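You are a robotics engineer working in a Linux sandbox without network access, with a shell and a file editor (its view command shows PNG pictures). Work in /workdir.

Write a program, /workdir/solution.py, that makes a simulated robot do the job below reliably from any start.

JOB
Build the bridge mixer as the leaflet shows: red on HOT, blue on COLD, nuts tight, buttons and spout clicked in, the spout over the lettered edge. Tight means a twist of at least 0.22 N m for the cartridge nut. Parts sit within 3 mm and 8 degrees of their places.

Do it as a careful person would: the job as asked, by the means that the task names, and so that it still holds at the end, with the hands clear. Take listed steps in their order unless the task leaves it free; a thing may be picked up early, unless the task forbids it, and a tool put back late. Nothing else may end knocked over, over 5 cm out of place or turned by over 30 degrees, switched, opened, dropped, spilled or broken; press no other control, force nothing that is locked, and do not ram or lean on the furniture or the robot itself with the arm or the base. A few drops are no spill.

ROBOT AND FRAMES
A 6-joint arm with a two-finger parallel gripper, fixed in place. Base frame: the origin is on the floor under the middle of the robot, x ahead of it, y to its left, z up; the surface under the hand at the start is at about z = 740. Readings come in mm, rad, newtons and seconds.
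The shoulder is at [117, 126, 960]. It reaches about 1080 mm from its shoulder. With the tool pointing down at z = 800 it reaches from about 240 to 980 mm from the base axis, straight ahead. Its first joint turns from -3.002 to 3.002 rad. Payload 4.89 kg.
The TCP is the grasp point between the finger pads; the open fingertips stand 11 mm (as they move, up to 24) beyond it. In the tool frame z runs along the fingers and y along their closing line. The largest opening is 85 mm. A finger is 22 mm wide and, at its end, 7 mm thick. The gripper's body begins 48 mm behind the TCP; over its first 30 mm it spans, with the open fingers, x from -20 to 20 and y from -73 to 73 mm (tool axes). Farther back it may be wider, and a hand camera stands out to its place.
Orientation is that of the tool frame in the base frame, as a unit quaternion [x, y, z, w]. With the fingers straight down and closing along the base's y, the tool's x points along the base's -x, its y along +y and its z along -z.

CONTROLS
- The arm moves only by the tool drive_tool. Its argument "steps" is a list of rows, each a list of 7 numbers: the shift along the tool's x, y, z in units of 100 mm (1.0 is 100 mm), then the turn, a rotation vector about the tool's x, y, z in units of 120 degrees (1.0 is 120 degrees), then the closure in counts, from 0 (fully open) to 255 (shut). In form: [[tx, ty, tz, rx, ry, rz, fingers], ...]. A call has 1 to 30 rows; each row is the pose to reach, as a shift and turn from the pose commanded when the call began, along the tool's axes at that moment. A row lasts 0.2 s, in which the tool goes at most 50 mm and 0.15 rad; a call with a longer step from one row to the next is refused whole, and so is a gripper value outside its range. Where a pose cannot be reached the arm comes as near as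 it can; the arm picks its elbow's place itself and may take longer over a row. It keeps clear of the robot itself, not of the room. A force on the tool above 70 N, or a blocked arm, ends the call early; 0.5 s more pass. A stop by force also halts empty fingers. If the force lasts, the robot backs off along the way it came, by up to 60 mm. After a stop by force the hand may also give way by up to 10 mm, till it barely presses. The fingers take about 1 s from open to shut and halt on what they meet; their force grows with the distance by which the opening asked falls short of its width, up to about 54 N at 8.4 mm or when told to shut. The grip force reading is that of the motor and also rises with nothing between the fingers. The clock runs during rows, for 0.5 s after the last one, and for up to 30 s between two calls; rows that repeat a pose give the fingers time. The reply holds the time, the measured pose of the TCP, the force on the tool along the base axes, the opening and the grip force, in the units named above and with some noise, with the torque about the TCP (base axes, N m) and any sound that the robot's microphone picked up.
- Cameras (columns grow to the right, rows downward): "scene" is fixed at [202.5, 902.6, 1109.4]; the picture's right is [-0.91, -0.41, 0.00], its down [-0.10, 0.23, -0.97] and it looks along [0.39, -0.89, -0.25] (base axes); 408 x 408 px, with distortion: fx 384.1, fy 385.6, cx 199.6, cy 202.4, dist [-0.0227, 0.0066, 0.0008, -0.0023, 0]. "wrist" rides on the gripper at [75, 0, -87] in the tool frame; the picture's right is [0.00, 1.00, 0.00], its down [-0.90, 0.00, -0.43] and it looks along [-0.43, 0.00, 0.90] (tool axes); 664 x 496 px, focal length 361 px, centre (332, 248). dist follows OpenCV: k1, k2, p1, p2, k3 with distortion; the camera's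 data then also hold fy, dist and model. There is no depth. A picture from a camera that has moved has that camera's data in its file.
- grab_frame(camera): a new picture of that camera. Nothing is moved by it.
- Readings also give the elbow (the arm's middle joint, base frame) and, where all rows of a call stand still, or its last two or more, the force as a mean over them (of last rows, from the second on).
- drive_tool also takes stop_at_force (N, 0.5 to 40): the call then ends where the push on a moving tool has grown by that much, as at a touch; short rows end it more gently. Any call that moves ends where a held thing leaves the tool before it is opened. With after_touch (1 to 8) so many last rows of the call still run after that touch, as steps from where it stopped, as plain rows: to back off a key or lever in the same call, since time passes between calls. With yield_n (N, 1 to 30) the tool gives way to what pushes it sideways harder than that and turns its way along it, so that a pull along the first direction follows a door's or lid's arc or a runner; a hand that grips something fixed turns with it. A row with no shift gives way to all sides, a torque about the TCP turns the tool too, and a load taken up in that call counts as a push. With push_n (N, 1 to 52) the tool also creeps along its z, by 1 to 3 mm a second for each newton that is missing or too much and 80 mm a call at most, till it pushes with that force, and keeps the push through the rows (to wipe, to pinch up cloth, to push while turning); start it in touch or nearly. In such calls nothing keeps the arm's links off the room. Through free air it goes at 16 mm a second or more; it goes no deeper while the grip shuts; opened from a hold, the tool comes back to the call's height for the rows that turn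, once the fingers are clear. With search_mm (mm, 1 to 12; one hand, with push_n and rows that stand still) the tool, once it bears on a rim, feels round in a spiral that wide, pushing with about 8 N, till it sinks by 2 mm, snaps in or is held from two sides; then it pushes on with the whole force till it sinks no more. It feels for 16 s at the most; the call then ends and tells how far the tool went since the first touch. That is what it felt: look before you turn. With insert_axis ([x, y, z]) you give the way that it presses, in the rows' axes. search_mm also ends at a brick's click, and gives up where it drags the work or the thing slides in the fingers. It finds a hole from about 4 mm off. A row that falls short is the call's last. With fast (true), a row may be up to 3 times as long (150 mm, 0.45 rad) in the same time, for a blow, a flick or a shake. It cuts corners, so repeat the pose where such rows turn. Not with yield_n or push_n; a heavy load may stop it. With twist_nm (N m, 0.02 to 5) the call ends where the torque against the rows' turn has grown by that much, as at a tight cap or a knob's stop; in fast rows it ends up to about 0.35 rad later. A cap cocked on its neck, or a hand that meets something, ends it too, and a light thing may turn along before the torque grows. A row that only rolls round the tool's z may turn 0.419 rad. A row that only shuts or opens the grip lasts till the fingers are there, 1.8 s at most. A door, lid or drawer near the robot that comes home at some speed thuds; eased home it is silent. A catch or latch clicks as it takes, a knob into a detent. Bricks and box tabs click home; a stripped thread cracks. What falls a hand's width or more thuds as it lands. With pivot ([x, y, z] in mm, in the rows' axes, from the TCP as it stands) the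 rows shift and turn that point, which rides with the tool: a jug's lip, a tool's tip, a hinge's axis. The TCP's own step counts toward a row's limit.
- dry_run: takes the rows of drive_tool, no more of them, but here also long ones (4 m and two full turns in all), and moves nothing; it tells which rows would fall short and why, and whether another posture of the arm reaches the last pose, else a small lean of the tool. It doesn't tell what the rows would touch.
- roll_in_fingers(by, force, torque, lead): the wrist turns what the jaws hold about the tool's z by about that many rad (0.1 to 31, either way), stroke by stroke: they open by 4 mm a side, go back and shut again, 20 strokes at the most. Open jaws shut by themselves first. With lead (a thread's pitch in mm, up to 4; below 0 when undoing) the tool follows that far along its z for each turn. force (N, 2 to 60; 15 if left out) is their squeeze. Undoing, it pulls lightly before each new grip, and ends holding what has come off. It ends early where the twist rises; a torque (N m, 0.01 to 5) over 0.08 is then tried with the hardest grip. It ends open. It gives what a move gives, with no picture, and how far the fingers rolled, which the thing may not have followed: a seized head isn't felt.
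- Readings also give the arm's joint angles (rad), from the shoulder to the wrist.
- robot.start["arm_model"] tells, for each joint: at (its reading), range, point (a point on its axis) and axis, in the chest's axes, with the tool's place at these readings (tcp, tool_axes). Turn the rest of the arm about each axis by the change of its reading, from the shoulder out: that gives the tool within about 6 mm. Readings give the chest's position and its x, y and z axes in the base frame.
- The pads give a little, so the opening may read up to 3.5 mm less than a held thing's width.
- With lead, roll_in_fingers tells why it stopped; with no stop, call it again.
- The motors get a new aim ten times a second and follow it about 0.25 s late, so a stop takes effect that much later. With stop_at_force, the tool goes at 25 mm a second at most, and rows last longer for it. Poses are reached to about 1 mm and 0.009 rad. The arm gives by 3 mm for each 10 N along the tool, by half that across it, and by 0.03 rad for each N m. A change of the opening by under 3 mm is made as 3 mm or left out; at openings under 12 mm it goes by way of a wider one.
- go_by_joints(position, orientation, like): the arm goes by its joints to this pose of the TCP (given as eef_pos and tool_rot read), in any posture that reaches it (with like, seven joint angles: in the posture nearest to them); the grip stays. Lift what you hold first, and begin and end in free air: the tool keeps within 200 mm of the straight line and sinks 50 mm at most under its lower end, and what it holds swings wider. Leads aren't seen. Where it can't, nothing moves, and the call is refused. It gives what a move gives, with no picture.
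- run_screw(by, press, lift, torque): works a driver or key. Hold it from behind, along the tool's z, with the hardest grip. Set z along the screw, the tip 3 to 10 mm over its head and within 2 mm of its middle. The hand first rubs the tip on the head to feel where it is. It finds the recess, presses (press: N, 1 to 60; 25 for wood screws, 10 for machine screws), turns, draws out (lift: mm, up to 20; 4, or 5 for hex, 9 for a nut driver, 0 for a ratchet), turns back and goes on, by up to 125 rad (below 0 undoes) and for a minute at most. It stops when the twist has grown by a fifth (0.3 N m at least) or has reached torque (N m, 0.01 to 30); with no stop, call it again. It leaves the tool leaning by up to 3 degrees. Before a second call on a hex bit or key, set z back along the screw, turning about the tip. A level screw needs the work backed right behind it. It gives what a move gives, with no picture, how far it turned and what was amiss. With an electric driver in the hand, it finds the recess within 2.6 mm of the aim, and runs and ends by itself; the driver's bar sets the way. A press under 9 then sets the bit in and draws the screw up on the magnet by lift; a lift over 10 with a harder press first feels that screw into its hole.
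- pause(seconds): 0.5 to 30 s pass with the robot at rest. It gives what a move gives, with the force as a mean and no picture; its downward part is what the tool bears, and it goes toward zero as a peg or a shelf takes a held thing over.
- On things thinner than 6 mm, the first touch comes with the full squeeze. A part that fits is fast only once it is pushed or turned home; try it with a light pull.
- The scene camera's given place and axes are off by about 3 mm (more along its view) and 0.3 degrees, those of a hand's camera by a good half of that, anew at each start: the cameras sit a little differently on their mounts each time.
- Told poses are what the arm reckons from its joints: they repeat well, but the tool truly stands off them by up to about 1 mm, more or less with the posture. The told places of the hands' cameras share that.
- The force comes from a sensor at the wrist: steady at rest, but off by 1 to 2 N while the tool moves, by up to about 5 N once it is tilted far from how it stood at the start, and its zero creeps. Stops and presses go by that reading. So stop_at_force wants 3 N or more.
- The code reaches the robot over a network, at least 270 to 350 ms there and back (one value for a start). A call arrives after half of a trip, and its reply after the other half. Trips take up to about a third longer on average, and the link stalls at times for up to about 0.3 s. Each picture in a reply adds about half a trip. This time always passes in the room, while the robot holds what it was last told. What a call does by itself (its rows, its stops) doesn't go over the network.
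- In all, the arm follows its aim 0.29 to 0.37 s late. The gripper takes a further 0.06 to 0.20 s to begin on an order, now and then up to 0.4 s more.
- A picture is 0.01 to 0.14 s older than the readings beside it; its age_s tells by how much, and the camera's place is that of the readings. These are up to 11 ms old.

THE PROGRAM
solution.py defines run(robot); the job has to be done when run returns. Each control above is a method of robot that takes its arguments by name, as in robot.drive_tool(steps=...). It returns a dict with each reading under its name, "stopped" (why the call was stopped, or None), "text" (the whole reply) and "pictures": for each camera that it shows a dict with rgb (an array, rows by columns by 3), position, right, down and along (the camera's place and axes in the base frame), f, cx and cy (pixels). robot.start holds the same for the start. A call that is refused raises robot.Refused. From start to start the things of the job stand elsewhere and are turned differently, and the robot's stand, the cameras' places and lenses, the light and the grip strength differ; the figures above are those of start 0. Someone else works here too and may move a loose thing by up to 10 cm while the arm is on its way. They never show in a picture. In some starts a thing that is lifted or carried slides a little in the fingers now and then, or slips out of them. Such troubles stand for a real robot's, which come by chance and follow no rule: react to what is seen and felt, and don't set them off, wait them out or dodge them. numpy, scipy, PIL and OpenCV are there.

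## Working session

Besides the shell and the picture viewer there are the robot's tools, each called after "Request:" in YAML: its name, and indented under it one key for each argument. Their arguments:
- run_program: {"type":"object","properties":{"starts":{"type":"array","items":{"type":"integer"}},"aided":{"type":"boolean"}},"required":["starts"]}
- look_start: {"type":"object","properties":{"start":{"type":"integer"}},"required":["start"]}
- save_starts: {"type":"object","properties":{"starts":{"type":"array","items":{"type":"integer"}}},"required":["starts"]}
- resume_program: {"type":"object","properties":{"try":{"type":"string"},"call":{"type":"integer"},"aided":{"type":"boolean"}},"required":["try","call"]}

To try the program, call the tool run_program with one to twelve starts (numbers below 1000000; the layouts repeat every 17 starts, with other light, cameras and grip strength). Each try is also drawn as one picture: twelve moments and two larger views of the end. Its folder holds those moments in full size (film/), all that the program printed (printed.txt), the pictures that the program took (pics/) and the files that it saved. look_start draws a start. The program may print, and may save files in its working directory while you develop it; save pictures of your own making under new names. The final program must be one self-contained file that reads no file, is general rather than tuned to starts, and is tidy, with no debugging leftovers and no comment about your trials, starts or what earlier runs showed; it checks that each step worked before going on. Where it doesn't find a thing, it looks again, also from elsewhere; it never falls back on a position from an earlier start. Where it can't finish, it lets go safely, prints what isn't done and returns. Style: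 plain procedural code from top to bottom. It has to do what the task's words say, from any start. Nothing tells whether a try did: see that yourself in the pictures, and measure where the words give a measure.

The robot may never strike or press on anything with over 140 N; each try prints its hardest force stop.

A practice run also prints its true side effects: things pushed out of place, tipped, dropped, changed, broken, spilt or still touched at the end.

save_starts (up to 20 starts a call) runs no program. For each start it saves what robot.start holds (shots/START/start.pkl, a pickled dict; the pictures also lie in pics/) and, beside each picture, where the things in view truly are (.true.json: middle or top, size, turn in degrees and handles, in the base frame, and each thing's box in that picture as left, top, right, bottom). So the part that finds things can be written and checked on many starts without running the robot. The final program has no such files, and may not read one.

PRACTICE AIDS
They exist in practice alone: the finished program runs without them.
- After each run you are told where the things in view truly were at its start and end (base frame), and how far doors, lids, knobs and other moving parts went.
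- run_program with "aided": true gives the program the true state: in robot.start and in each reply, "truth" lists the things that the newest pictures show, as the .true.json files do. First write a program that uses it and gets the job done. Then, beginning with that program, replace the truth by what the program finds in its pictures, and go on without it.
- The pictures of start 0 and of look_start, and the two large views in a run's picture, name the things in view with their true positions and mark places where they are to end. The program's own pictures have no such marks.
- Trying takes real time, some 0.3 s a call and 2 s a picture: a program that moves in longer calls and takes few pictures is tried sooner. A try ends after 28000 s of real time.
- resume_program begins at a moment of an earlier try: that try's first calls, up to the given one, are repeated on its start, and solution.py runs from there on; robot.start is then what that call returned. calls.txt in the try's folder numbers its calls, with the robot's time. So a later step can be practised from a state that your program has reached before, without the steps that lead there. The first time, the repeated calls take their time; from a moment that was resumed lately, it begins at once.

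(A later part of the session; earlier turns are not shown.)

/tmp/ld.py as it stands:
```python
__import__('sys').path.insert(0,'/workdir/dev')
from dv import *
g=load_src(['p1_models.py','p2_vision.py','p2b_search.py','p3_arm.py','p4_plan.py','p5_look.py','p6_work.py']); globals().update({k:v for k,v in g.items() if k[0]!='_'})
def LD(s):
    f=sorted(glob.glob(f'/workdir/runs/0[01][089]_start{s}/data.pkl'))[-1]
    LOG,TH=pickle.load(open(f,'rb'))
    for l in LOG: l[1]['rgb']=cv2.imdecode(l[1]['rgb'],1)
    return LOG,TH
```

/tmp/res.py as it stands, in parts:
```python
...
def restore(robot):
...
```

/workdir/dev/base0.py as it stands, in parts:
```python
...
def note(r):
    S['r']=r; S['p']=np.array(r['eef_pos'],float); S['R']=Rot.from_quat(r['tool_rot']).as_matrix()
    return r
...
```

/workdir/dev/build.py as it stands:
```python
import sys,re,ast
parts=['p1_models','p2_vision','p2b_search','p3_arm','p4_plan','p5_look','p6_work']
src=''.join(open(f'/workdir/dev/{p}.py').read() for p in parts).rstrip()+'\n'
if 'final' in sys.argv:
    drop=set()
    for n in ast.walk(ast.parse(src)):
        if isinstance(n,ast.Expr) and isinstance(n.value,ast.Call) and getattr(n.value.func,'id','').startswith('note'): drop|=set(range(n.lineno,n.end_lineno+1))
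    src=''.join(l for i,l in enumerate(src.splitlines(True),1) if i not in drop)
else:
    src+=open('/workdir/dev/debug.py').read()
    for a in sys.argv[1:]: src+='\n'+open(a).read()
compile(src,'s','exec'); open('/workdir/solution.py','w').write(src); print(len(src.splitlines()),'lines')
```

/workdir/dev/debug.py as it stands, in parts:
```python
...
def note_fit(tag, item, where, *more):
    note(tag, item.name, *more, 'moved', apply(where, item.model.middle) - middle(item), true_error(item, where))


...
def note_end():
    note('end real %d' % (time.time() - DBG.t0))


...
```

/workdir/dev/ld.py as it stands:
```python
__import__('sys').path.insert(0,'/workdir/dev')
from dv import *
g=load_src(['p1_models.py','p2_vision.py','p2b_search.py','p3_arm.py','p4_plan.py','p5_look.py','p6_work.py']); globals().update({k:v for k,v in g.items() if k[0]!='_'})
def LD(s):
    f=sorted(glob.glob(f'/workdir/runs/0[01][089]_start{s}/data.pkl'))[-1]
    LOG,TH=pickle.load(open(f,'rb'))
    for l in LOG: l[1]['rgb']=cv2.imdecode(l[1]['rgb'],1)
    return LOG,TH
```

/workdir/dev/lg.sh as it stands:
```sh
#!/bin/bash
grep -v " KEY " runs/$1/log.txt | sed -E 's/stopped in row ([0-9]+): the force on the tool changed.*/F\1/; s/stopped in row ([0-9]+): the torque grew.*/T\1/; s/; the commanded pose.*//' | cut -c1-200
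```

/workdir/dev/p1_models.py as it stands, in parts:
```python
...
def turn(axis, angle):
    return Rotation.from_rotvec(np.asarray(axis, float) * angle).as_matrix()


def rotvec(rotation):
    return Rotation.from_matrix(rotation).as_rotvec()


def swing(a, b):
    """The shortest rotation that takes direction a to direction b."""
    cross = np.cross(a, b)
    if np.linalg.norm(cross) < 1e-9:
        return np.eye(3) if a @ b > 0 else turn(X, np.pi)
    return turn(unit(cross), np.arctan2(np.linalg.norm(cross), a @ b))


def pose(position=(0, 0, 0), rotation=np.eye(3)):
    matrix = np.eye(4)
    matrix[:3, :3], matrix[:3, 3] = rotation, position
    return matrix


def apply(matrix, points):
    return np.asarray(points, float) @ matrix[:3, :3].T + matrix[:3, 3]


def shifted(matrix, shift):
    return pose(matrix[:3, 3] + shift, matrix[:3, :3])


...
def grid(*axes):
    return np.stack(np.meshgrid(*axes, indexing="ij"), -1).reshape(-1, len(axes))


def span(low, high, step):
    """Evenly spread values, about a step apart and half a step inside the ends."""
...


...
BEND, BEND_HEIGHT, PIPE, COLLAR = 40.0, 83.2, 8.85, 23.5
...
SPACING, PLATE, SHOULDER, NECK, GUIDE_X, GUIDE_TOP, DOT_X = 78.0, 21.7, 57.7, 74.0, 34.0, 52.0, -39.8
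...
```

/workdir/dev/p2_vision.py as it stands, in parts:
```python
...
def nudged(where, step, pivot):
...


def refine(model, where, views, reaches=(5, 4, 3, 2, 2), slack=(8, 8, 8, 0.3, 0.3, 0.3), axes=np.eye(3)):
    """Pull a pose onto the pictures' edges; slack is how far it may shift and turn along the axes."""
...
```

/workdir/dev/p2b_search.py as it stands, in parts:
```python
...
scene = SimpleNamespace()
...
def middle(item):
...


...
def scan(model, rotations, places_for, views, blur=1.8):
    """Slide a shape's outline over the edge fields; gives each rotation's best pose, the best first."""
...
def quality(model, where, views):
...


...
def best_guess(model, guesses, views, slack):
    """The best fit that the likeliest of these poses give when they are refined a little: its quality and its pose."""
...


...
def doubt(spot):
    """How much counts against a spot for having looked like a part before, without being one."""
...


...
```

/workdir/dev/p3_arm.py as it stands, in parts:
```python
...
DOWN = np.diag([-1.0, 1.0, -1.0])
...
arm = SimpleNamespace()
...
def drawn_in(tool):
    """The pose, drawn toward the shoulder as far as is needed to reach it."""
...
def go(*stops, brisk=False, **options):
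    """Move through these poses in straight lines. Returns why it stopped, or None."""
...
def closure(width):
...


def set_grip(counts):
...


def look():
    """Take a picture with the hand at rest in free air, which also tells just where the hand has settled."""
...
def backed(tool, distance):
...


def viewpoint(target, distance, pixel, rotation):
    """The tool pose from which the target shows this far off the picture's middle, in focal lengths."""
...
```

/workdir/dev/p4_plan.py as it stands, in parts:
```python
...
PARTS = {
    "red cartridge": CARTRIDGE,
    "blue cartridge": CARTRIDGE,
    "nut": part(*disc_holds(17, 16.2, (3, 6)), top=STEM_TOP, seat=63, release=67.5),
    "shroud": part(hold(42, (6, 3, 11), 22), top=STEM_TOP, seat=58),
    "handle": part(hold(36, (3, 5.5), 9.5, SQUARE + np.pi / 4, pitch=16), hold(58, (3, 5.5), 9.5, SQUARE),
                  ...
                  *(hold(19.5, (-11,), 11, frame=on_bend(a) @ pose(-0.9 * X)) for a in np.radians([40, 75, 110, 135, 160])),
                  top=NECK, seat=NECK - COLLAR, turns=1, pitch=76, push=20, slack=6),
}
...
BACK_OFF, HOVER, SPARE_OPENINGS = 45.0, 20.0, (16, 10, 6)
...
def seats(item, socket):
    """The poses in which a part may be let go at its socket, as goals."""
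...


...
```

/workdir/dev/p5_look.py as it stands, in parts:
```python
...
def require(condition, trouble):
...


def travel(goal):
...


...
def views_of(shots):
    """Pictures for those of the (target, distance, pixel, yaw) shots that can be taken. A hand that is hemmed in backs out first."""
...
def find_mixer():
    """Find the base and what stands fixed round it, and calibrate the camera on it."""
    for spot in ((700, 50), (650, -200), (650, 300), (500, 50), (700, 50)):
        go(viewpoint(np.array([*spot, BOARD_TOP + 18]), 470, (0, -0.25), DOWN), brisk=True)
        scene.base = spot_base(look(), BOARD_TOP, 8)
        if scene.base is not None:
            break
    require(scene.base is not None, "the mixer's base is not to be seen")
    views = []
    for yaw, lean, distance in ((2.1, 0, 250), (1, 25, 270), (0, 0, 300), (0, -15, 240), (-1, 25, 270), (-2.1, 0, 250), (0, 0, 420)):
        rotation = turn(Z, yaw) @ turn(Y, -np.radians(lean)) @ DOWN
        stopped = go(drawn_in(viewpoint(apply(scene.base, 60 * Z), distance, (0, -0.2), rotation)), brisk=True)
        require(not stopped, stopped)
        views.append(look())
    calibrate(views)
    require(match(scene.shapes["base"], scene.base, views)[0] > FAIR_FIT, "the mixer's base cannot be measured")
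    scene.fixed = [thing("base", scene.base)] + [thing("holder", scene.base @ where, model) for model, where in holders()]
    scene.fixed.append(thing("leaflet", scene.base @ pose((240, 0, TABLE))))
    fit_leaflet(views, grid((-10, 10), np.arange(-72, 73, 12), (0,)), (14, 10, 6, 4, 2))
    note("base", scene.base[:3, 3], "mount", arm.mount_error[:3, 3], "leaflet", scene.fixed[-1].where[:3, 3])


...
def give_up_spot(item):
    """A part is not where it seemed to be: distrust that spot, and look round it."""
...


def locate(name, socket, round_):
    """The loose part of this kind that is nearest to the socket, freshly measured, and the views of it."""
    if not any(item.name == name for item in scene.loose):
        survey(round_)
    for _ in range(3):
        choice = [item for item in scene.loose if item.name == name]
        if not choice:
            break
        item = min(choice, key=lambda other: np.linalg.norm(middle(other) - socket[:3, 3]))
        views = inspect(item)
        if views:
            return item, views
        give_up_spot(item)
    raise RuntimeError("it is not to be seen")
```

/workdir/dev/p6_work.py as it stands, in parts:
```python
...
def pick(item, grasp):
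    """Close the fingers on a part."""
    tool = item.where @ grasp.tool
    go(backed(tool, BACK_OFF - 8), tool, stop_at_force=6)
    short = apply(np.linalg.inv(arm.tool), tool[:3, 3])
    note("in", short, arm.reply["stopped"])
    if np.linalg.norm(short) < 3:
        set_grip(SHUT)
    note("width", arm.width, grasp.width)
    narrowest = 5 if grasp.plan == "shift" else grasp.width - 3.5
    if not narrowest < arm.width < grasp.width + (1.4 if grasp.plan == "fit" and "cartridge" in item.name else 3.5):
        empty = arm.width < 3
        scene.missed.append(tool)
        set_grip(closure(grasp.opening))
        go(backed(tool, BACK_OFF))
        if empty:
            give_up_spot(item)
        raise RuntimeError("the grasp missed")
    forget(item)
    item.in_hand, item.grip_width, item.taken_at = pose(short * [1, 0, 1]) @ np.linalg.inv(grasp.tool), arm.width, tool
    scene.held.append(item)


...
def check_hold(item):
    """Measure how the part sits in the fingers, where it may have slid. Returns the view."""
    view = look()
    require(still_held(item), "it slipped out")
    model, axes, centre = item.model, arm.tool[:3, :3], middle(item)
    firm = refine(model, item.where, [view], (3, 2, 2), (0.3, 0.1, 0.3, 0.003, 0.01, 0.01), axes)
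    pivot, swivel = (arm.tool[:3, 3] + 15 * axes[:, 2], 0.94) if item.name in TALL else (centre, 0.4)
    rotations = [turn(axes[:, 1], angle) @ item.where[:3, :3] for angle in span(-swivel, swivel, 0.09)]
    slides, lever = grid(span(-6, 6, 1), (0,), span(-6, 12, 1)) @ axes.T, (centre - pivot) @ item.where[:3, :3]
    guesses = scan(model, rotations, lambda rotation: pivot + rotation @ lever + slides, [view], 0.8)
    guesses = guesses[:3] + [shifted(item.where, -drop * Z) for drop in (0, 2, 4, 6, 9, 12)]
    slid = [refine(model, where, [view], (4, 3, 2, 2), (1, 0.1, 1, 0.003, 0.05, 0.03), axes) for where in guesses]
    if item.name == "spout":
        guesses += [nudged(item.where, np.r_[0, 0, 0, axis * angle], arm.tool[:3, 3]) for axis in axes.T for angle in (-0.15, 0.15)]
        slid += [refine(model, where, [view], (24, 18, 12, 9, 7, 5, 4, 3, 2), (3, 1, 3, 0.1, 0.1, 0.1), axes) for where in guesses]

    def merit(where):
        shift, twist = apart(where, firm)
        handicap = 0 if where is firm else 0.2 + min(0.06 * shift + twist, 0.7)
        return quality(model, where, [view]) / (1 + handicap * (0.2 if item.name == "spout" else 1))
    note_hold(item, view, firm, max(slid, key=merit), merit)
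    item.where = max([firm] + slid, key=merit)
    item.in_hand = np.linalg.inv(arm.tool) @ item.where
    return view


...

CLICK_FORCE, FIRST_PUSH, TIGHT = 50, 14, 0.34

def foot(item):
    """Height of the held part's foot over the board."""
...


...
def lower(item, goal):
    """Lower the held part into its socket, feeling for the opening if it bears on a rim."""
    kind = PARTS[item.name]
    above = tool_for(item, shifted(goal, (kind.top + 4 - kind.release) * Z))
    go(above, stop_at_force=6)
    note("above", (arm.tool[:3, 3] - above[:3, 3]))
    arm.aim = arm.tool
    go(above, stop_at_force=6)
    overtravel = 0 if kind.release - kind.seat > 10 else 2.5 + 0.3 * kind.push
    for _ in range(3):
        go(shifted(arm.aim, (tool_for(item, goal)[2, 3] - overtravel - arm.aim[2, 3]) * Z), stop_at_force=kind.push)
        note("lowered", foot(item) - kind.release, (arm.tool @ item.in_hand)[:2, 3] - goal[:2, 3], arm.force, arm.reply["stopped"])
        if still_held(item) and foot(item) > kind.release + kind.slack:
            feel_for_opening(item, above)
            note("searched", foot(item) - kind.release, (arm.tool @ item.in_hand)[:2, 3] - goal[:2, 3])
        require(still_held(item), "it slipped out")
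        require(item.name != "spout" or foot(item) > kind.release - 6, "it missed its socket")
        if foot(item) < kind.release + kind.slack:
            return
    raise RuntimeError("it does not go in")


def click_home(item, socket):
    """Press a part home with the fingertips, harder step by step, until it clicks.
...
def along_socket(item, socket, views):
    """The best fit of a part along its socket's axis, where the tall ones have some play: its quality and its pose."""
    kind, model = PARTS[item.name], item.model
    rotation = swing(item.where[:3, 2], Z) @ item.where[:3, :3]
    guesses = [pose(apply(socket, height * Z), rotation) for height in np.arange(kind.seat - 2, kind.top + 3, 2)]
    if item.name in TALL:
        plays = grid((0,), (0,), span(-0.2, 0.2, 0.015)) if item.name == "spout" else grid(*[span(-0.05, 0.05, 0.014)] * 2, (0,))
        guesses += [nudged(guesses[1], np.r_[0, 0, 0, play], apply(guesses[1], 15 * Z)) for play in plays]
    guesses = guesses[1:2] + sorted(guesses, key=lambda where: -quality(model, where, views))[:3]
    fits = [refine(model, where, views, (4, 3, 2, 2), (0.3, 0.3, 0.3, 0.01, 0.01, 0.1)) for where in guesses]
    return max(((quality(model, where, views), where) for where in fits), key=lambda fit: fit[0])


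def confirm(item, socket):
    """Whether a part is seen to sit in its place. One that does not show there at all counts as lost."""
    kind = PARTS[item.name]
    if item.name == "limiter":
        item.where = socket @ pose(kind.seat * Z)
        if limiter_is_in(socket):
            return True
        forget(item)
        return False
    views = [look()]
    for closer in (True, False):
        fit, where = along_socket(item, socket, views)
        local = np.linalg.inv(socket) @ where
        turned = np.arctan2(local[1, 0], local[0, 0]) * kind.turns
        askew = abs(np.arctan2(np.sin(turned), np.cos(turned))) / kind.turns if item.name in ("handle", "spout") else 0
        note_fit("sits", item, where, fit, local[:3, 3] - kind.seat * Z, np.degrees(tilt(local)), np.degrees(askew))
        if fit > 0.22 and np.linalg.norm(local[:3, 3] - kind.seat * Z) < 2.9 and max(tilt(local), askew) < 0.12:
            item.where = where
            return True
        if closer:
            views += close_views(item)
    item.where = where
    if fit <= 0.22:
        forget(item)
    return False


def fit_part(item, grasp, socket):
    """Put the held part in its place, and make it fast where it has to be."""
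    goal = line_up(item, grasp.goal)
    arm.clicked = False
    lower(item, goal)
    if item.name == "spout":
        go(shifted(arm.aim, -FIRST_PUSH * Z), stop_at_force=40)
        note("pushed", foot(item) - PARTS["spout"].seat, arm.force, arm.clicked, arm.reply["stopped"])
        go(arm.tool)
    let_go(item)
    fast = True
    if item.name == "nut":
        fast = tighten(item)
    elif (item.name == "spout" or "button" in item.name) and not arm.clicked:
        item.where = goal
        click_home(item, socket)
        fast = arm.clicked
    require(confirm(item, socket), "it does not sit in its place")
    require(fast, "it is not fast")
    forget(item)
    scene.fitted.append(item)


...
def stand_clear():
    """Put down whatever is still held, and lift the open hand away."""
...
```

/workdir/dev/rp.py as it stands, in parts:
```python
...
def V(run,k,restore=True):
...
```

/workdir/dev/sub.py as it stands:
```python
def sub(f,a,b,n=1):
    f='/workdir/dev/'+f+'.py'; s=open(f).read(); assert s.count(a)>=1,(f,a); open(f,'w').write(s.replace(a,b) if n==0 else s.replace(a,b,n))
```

```bash
cd /workdir && export OMP_NUM_THREADS=1 OPENBLAS_NUM_THREADS=1; cat > /tmp/e2.py <<'E'
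exec(open('/workdir/dev/sub.py').read())
sub('p5_look','''    for yaw, lean, distance in ((2.1, 0, 250), (1, 25, 270), (0, 0, 300), (0, -15, 240), (-1, 25, 270), (-2.1, 0, 250), (0, 0, 420)):
        rotation = turn(Z, yaw) @ turn(Y, -np.radians(lean)) @ DOWN
        stopped = go(drawn_in(viewpoint(apply(scene.base, 60 * Z), distance, (0, -0.2), rotation)), brisk=True)
''','''    for yaw, lean, distance, aside in ((2.1, 0, 250, 0), (1, 25, 270, 0), (0, 0, 300, 0), (0, -15, 240, 0), (-1, 25, 270, 0),
                                       (-2.1, 0, 250, 0), (0, 0, 380, 0.6), (0, 0, 420, 0), (0, 0, 380, -0.6)):
        rotation = turn(Z, yaw) @ turn(Y, -np.radians(lean)) @ DOWN
        stopped = go(drawn_in(viewpoint(apply(scene.base, 60 * Z), distance, (aside, -0.2), rotation)), brisk=True)
''')
sub('p5_look','''    """The loose part of this kind that is nearest to the socket, freshly measured, and the views of it."""
''','''    """The loose part of this kind that is nearest to the socket, freshly measured, and the views of it."""
    scene.loose[:] = [item for item in scene.loose if item.name != name or doubt(middle(item)) < 0.5]
''')
sub('p6_work','''        if empty:
            give_up_spot(item)
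''','''        if empty:
            give_up_spot(item)
        elif len(scene.missed) % 2 == 0:
            scene.clutter.append(middle(item))
''') if False else None
sub('p6_work','''    guesses = [pose(apply(socket, height * Z), rotation) for height in np.arange(kind.seat - 2, kind.top + 3, 2)]
''','''    guesses = [pose(apply(socket, height * Z), rotation) for height in (*np.arange(kind.seat, kind.top + 3, 2), kind.seat - 2)]
''')
sub('p6_work','''        guesses += [nudged(guesses[1], np.r_[0, 0, 0, play], apply(guesses[1], 15 * Z)) for play in plays]
    guesses = guesses[1:2] + sorted(guesses, key=lambda where: -quality(model, where, views))[:3]
    fits = [refine(model, where, views, (4, 3, 2, 2), (0.3, 0.3, 0.3, 0.01, 0.01, 0.1)) for where in guesses]
    return max(((quality(model, where, views), where) for where in fits), key=lambda fit: fit[0])
''','''        guesses += [nudged(guesses[0], np.r_[0, 0, 0, play], apply(guesses[0], 15 * Z)) for play in plays]
    return best_guess(item.model, guesses, views, (0.3, 0.3, 0.3, 0.01, 0.01, 0.1))


def spout_from_above(item, socket):
    """Measure the spout in its socket from above, where its turn shows best. Returns the views."""
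    model, seat = item.model, apply(socket, PARTS["spout"].seat * Z)
    views = views_of([(apply(socket, (-BEND, 0, 150)), 200, (0, -0.47), 0)])
    rotations, shifts = [turn(Z, spin) for spin in span(0, 2 * np.pi, 0.04)], grid(span(-5, 5, 1), span(-5, 5, 1), (0,))
    guesses = scan(model, rotations, lambda rotation: seat + rotation @ model.middle + shifts, views, 1.2)
    fits = [refine(model, where, views, (8, 6, 4, 3, 2), (1, 1, 0.05, 0.005, 0.005, 0.1)) for where in guesses[:6]]
    note_fit("above", item, max(fits, key=lambda where: quality(model, where, views)), [round(quality(model, where, views), 2) for where in fits])
    item.where = max(fits, key=lambda where: quality(model, where, views))
    return views


def aim_spout(item, socket):
    """Swing the spout over the lettered edge while it is still loose in its socket, with the fingers astride its bend."""
    astride = pose((-55, 0, BEND_HEIGHT + BEND), DOWN)
    for _ in range(4):
        views = spout_from_above(item, socket)
        require(quality(item.model, item.where, views) > 0.2, "it does not stand in its socket")
        askew = rotvec(socket[:3, :3].T @ item.where[:3, :3])[2]
        note("askew", np.degrees(askew))
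        if abs(askew) < 0.06:
            return
        set_grip(closure(50))
        travel(backed(item.where @ astride, BACK_OFF))
        if not go(item.where @ astride, stop_at_force=5):
            set_grip(closure(21))
            go(*(nudged(arm.aim, np.r_[0, 0, 0, -angle * Z], socket[:3, 3]) for angle in np.linspace(0, askew, 5)[1:]), stop_at_force=8)
            note("swung", arm.force, arm.reply["stopped"])
            set_grip(closure(50))
        go(backed(arm.aim, BACK_OFF))
    raise RuntimeError("it does not point over the lettered edge")
''')
sub('p6_work','''    kind, model = PARTS[item.name], item.model
    rotation = swing(item.where[:3, 2], Z)''','''    kind, rotation = PARTS[item.name], swing(item.where[:3, 2], Z)''')
sub('p6_work','''    views = [look()]
    for closer in (True, False):''','''    views = [look()] + (spout_from_above(item, socket) if item.name == "spout" else [])
    for closer in (True, False):''')
sub('p6_work','''    if item.name == "spout":
        go(shifted(arm.aim, -FIRST_PUSH * Z), stop_at_force=40)
        note("pushed", foot(item) - PARTS["spout"].seat, arm.force, arm.clicked, arm.reply["stopped"])
        go(arm.tool)
''','')
sub('p6_work','''        item.where = goal
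        click_home(item, socket)''','''        item.where = goal
        if item.name == "spout":
            aim_spout(item, socket)
        click_home(item, socket)''')
sub('p6_work','CLICK_FORCE, FIRST_PUSH, TIGHT = 50, 14, 0.34','CLICK_FORCE, TIGHT = 50, 0.34')
sub('p4_plan','seat=NECK - COLLAR, turns=1, pitch=76, push=20, slack=6)','seat=NECK - COLLAR, release=NECK - COLLAR + 2, turns=1, pitch=76, push=10, slack=4)')
E
python3 /tmp/e2.py && python3 dev/mkres.py 020_start43 104 13; grep -n "lowered" runs/01[5-9]*/log.txt runs/020*/log.txt | wc -l; for f in runs/01[5-9]*/log.txt; do awk '/done lift rod/{f=1} f' $f | grep -E "lowered|searched" | cut -c1-90 | sed "s|^|$f |"; done
```

```text
call 377
375
runs/015_start10/log.txt 1338 p192 lowered 1.56 (0.2 0.3) (1.7 1.0 2.8) stopped in row 1: the force on the tool cha
runs/016_start18/log.txt  801 p109 lowered 2.32 (0.9 0.1) (0.2 0.0 -1.2) stopped in row 1: the force on the tool ch
runs/016_start19/log.txt  790 p94 lowered 1.33 (0.1 0.3) (-0.8 0.2 3.2) stopped in row 1: the force on the tool cha
runs/016_start21/log.txt  799 p105 lowered 1.03 (-0.3 0.3) (0.0 -3.3 0.9) stopped in row 1: the force on the tool c
runs/016_start22/log.txt  903 p121 lowered -8.20 (1.8 -0.9) (2.1 -2.3 0.6) None
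runs/016_start25/log.txt  841 p105 lowered 1.72 (0.8 -0.3) (-0.9 -0.4 1.3) stopped in row 1: the force on the tool 
runs/016_start26/log.txt  800 p97 lowered 1.37 (0.3 0.1) (0.5 -0.1 4.2) stopped in row 1: the force on the tool cha
runs/016_start28/log.txt  979 p124 lowered 1.28 (-0.0 -0.0) (-0.6 -1.8 -0.4) stopped in row 1: the force on the too
runs/016_start29/log.txt 1036 p135 lowered 0.83 (0.5 0.5) (0.5 0.5 1.9) stopped in row 1: the force on the tool cha
runs/016_start30/log.txt  815 p96 lowered -0.03 (-0.0 1.2) (-0.4 0.5 -1.5) stopped in row 1: the force on the tool 
runs/016_start31/log.txt  869 p111 lowered 0.06 (0.3 0.5) (0.7 -1.5 -2.8) stopped in row 1: the force on the tool c
runs/016_start32/log.txt  833 p97 lowered 1.50 (0.6 -0.1) (0.2 0.1 0.5) stopped in row 1: the force on the tool cha
runs/016_start33/log.txt 1072 p137 lowered -0.16 (-0.2 0.5) (2.0 1.3 -1.2) stopped in row 1: the force on the tool 
```

```bash
cd /workdir && export OMP_NUM_THREADS=1 OPENBLAS_NUM_THREADS=1; cat > /tmp/e3.py <<'E'
exec(open('/workdir/dev/sub.py').read())
sub('p6_work','foot(item) > kind.release - 6, "it missed','foot(item) > kind.release - overtravel + 1.2, "it missed')
E
python3 /tmp/e3.py; cat > /tmp/x.py <<'E'
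def run(robot):
    restore(robot)
    item = scene.held[0]; socket = scene.base
    try:
        fit_part(item, SimpleNamespace(goal=seats(item, socket)[0][1]), socket)
        print('done')
    except RuntimeError as e:
        print(e); note('TROUBLE', e)
    stand_clear(); note_end()
E
python3 dev/build.py /tmp/res.py /tmp/x.py
```

```text
1914 lines
```

Request:
resume_program:
  try: "020_start43"
  call: 377
  aided: true

```text
start 43: the program ran to its end; ended at 834 s after 34 calls; force stops 0; side effects: none; picture: runs/021_start43/film.png
truly, at the start (base frame, mm): red cartridge middle [670.0, -296.0, 787.0], turned 151.0 degrees; tap shroud middle [693.0, 364.0, 769.0], turned 84.0 degrees; cross handle middle [771.0, 365.0, 761.0], turned -74.0 degrees; blue cartridge middle [885.0, -16.0, 787.0], turned -127.0 degrees; tap shroud middle [932.0, 126.0, 769.0], turned 62.0 degrees; cross handle middle [785.0, -255.0, 761.0], turned -60.0 degrees; flow limiter middle [908.0, -241.0, 760.0], turned -176.0 degrees; spout ring middle [848.0, 406.0, 748.0], turned 111.0 degrees; lift rod middle [935.0, -165.0, 793.0], turned -90.0 degrees; cartridge nut middle [617.0, 184.0, 748.0], turned -101.0 degrees; red button middle [920.0, 39.0, 758.0], turned 100.0 degrees; cartridge nut middle [636.0, -156.0, 755.0], turned 168.0 degrees; blue button middle [826.0, 247.0, 758.0], turned 35.0 degrees; swan-neck spout middle [1014.0, 311.0, 759.0], turned 134.0 degrees; mixer base middle [760.0, 35.0, 789.0], turned -90.0 degrees; mixer board middle [810.0, 35.0, 758.0], turned -90.0 degrees
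truly, at the end (base frame, mm): tap shroud middle [760.0, -43.0, 827.0], turned 68.0 degrees; cross handle middle [760.0, 113.0, 855.0], turned -90.0 degrees; tap shroud middle [760.0, 114.0, 827.0], turned 65.0 degrees; cross handle middle [760.0, -43.0, 855.0], turned -90.0 degrees; spout ring middle [760.0, 34.0, 818.0], turned 143.0 degrees; lift rod middle [794.0, 35.0, 815.0], turned -102.0 degrees; red button middle [760.0, 113.0, 871.0], turned 99.0 degrees; blue button middle [760.0, -43.0, 871.0], turned 34.0 degrees; swan-neck spout middle [724.0, 35.0, 870.0], turned -90.0 degrees; mixer base middle [760.0, 35.0, 789.0], turned -90.0 degrees; mixer board middle [810.0, 35.0, 758.0], turned -90.0 degrees; mixer leaflet middle [1085.0, 35.0, 873.0], turned -90.0 degrees
done
```

```bash
cd /workdir && export OMP_NUM_THREADS=1 OPENBLAS_NUM_THREADS=1; bash dev/lg.sh 021_start43; cat > /tmp/t2.py <<'E'
exec(open('/workdir/dev/rp.py').read())
ims=[]
for k in range(3,7):
    try: v=V('021_start43',k)
    except Exception: break
    ims.append(v.rgb[:,:,::-1])
while len(ims)<4: ims.append(ims[0]*0)
cv2.imwrite('/tmp/o.png',np.vstack([np.hstack(ims[:2]),np.hstack(ims[2:4])]))
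E
python3 /tmp/t2.py
```

```text
 770 p1 hold w18.0 q0.43 ERR(-0.4 -6.4 -1.8) tilt 0/1 firm (-0.1 0.0 -0.0)(0.0 -0.7 -0.2) q0.46 slid (-3.3 1.3 2.9)(-4.9 -1.1 -5.5) q0.56 SLID
 770 p1 base shift (-0.0 -0.1 -0.0) 0.51
 775 p2 hold w18.0 q0.59 ERR(-0.9 -10.8 -1.6) tilt 0/0 firm (0.0 -0.0 -0.0)(-0.0 -0.0 0.0) q0.60 slid (0.1 -0.1 -0.0)(-0.1 -0.1 0.1) q0.60 
 775 p2 base shift (0.1 0.0 -0.0) 0.56
 780 p2 above (-0.5 0.0 0.1)
 783 p2 lowered -1.08 (0.2 -1.2) (1.4 -3.5 1.4) F1
 790 p3 above spout [np.float64(0.61), np.float64(0.61), np.float64(0.59), np.float64(0.24), np.float64(0.61), np.float64(0.26)] moved (0.2 10.5 -2.0) ERR(0.8 -0.6 -1.8) tilt 0/2
 790 p3 askew -16.84
 801 p3 swung (0.8 0.6 -0.6) None
 807 p4 above spout [np.float64(0.63), np.float64(0.61), np.float64(0.61), np.float64(0.62), np.float64(0.28), np.float64(0.58)] moved (-1.4 -10.6 -0.0) ERR(0.4 -0.2 -1.8) tilt 0/2
 807 p4 askew -0.57
 819 p4 TEXT ['heard: snap']
 819 p4 pressed (1.1 -0.1 1.0) (-4.1 -1.4 24.8) True
 828 p6 above spout [np.float64(0.52), np.float64(0.66), np.float64(0.57), np.float64(0.59), np.float64(0.52), np.float64(0.23)] moved (1.3 -0.1 0.0) ERR(-0.3 -0.3 -1.8) tilt 0/0
 828 p6 sits spout 0.58 (-0.3 -0.0 -0.0) 0.21 0.11 moved (-0.2 0.2 0.1) ERR(-0.5 -0.1 -1.8) tilt 0/0
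 833 p6 end real 845
```

View /tmp/o.png

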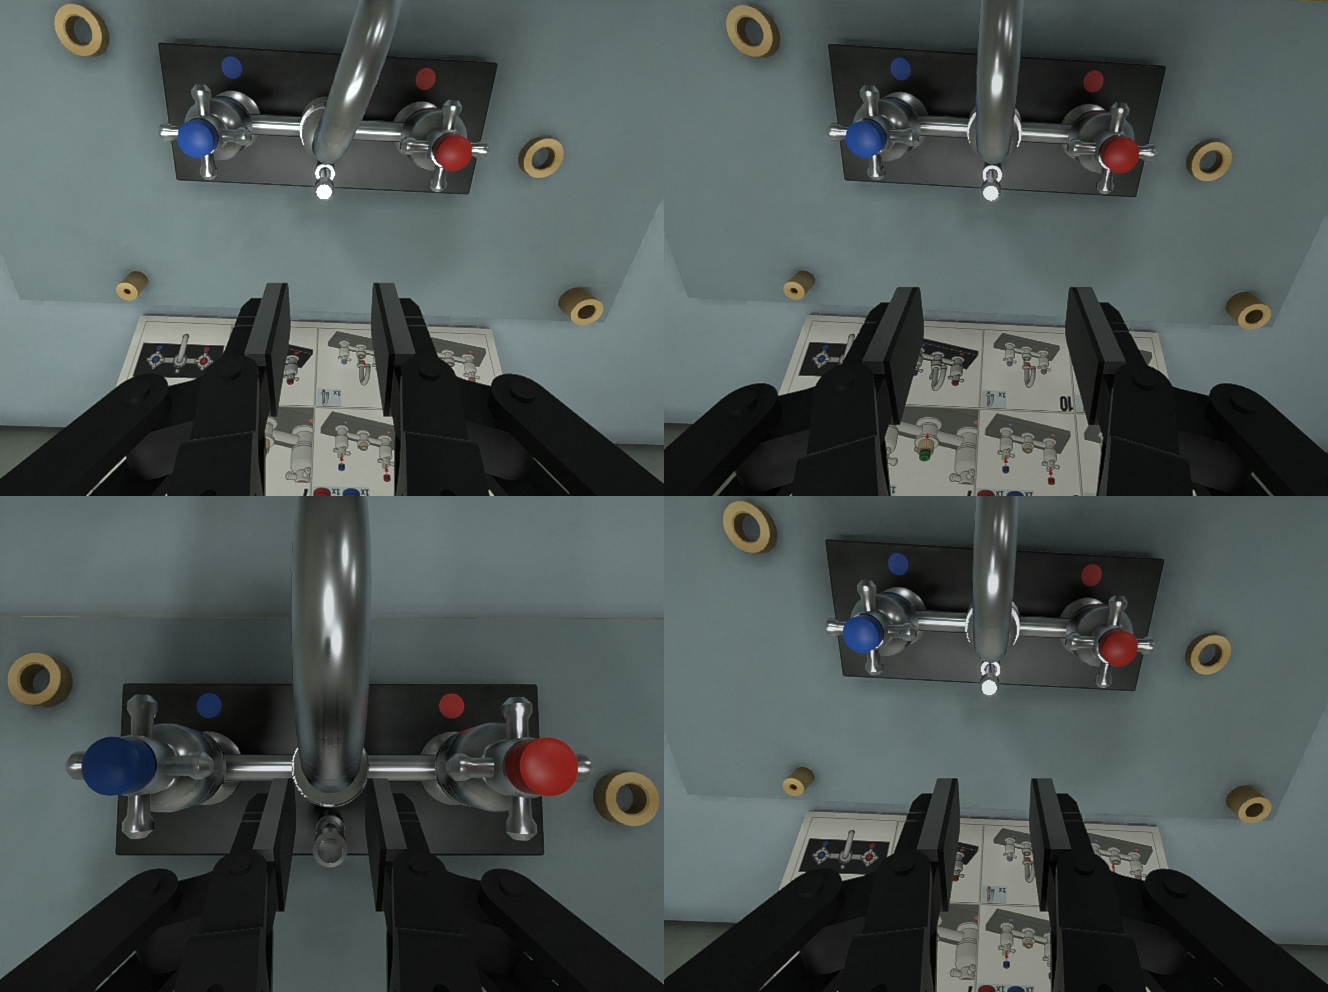

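```bash
cd /workdir && export OMP_NUM_THREADS=1 OPENBLAS_NUM_THREADS=1; cat > /tmp/e3.py <<'E'
exec(open('/workdir/dev/sub.py').read())
sub('p6_work','200, (0, -0.47), 0)])\n    rotations','200, (0, -0.35), 0)])\n    rotations')
sub('p6_work','[round(quality(model, where, views), 2) for where in fits]','np.array([100 * quality(model, where, views) for where in fits])')
E
python3 /tmp/e3.py; python3 dev/build.py
```

```text
1878 lines
```

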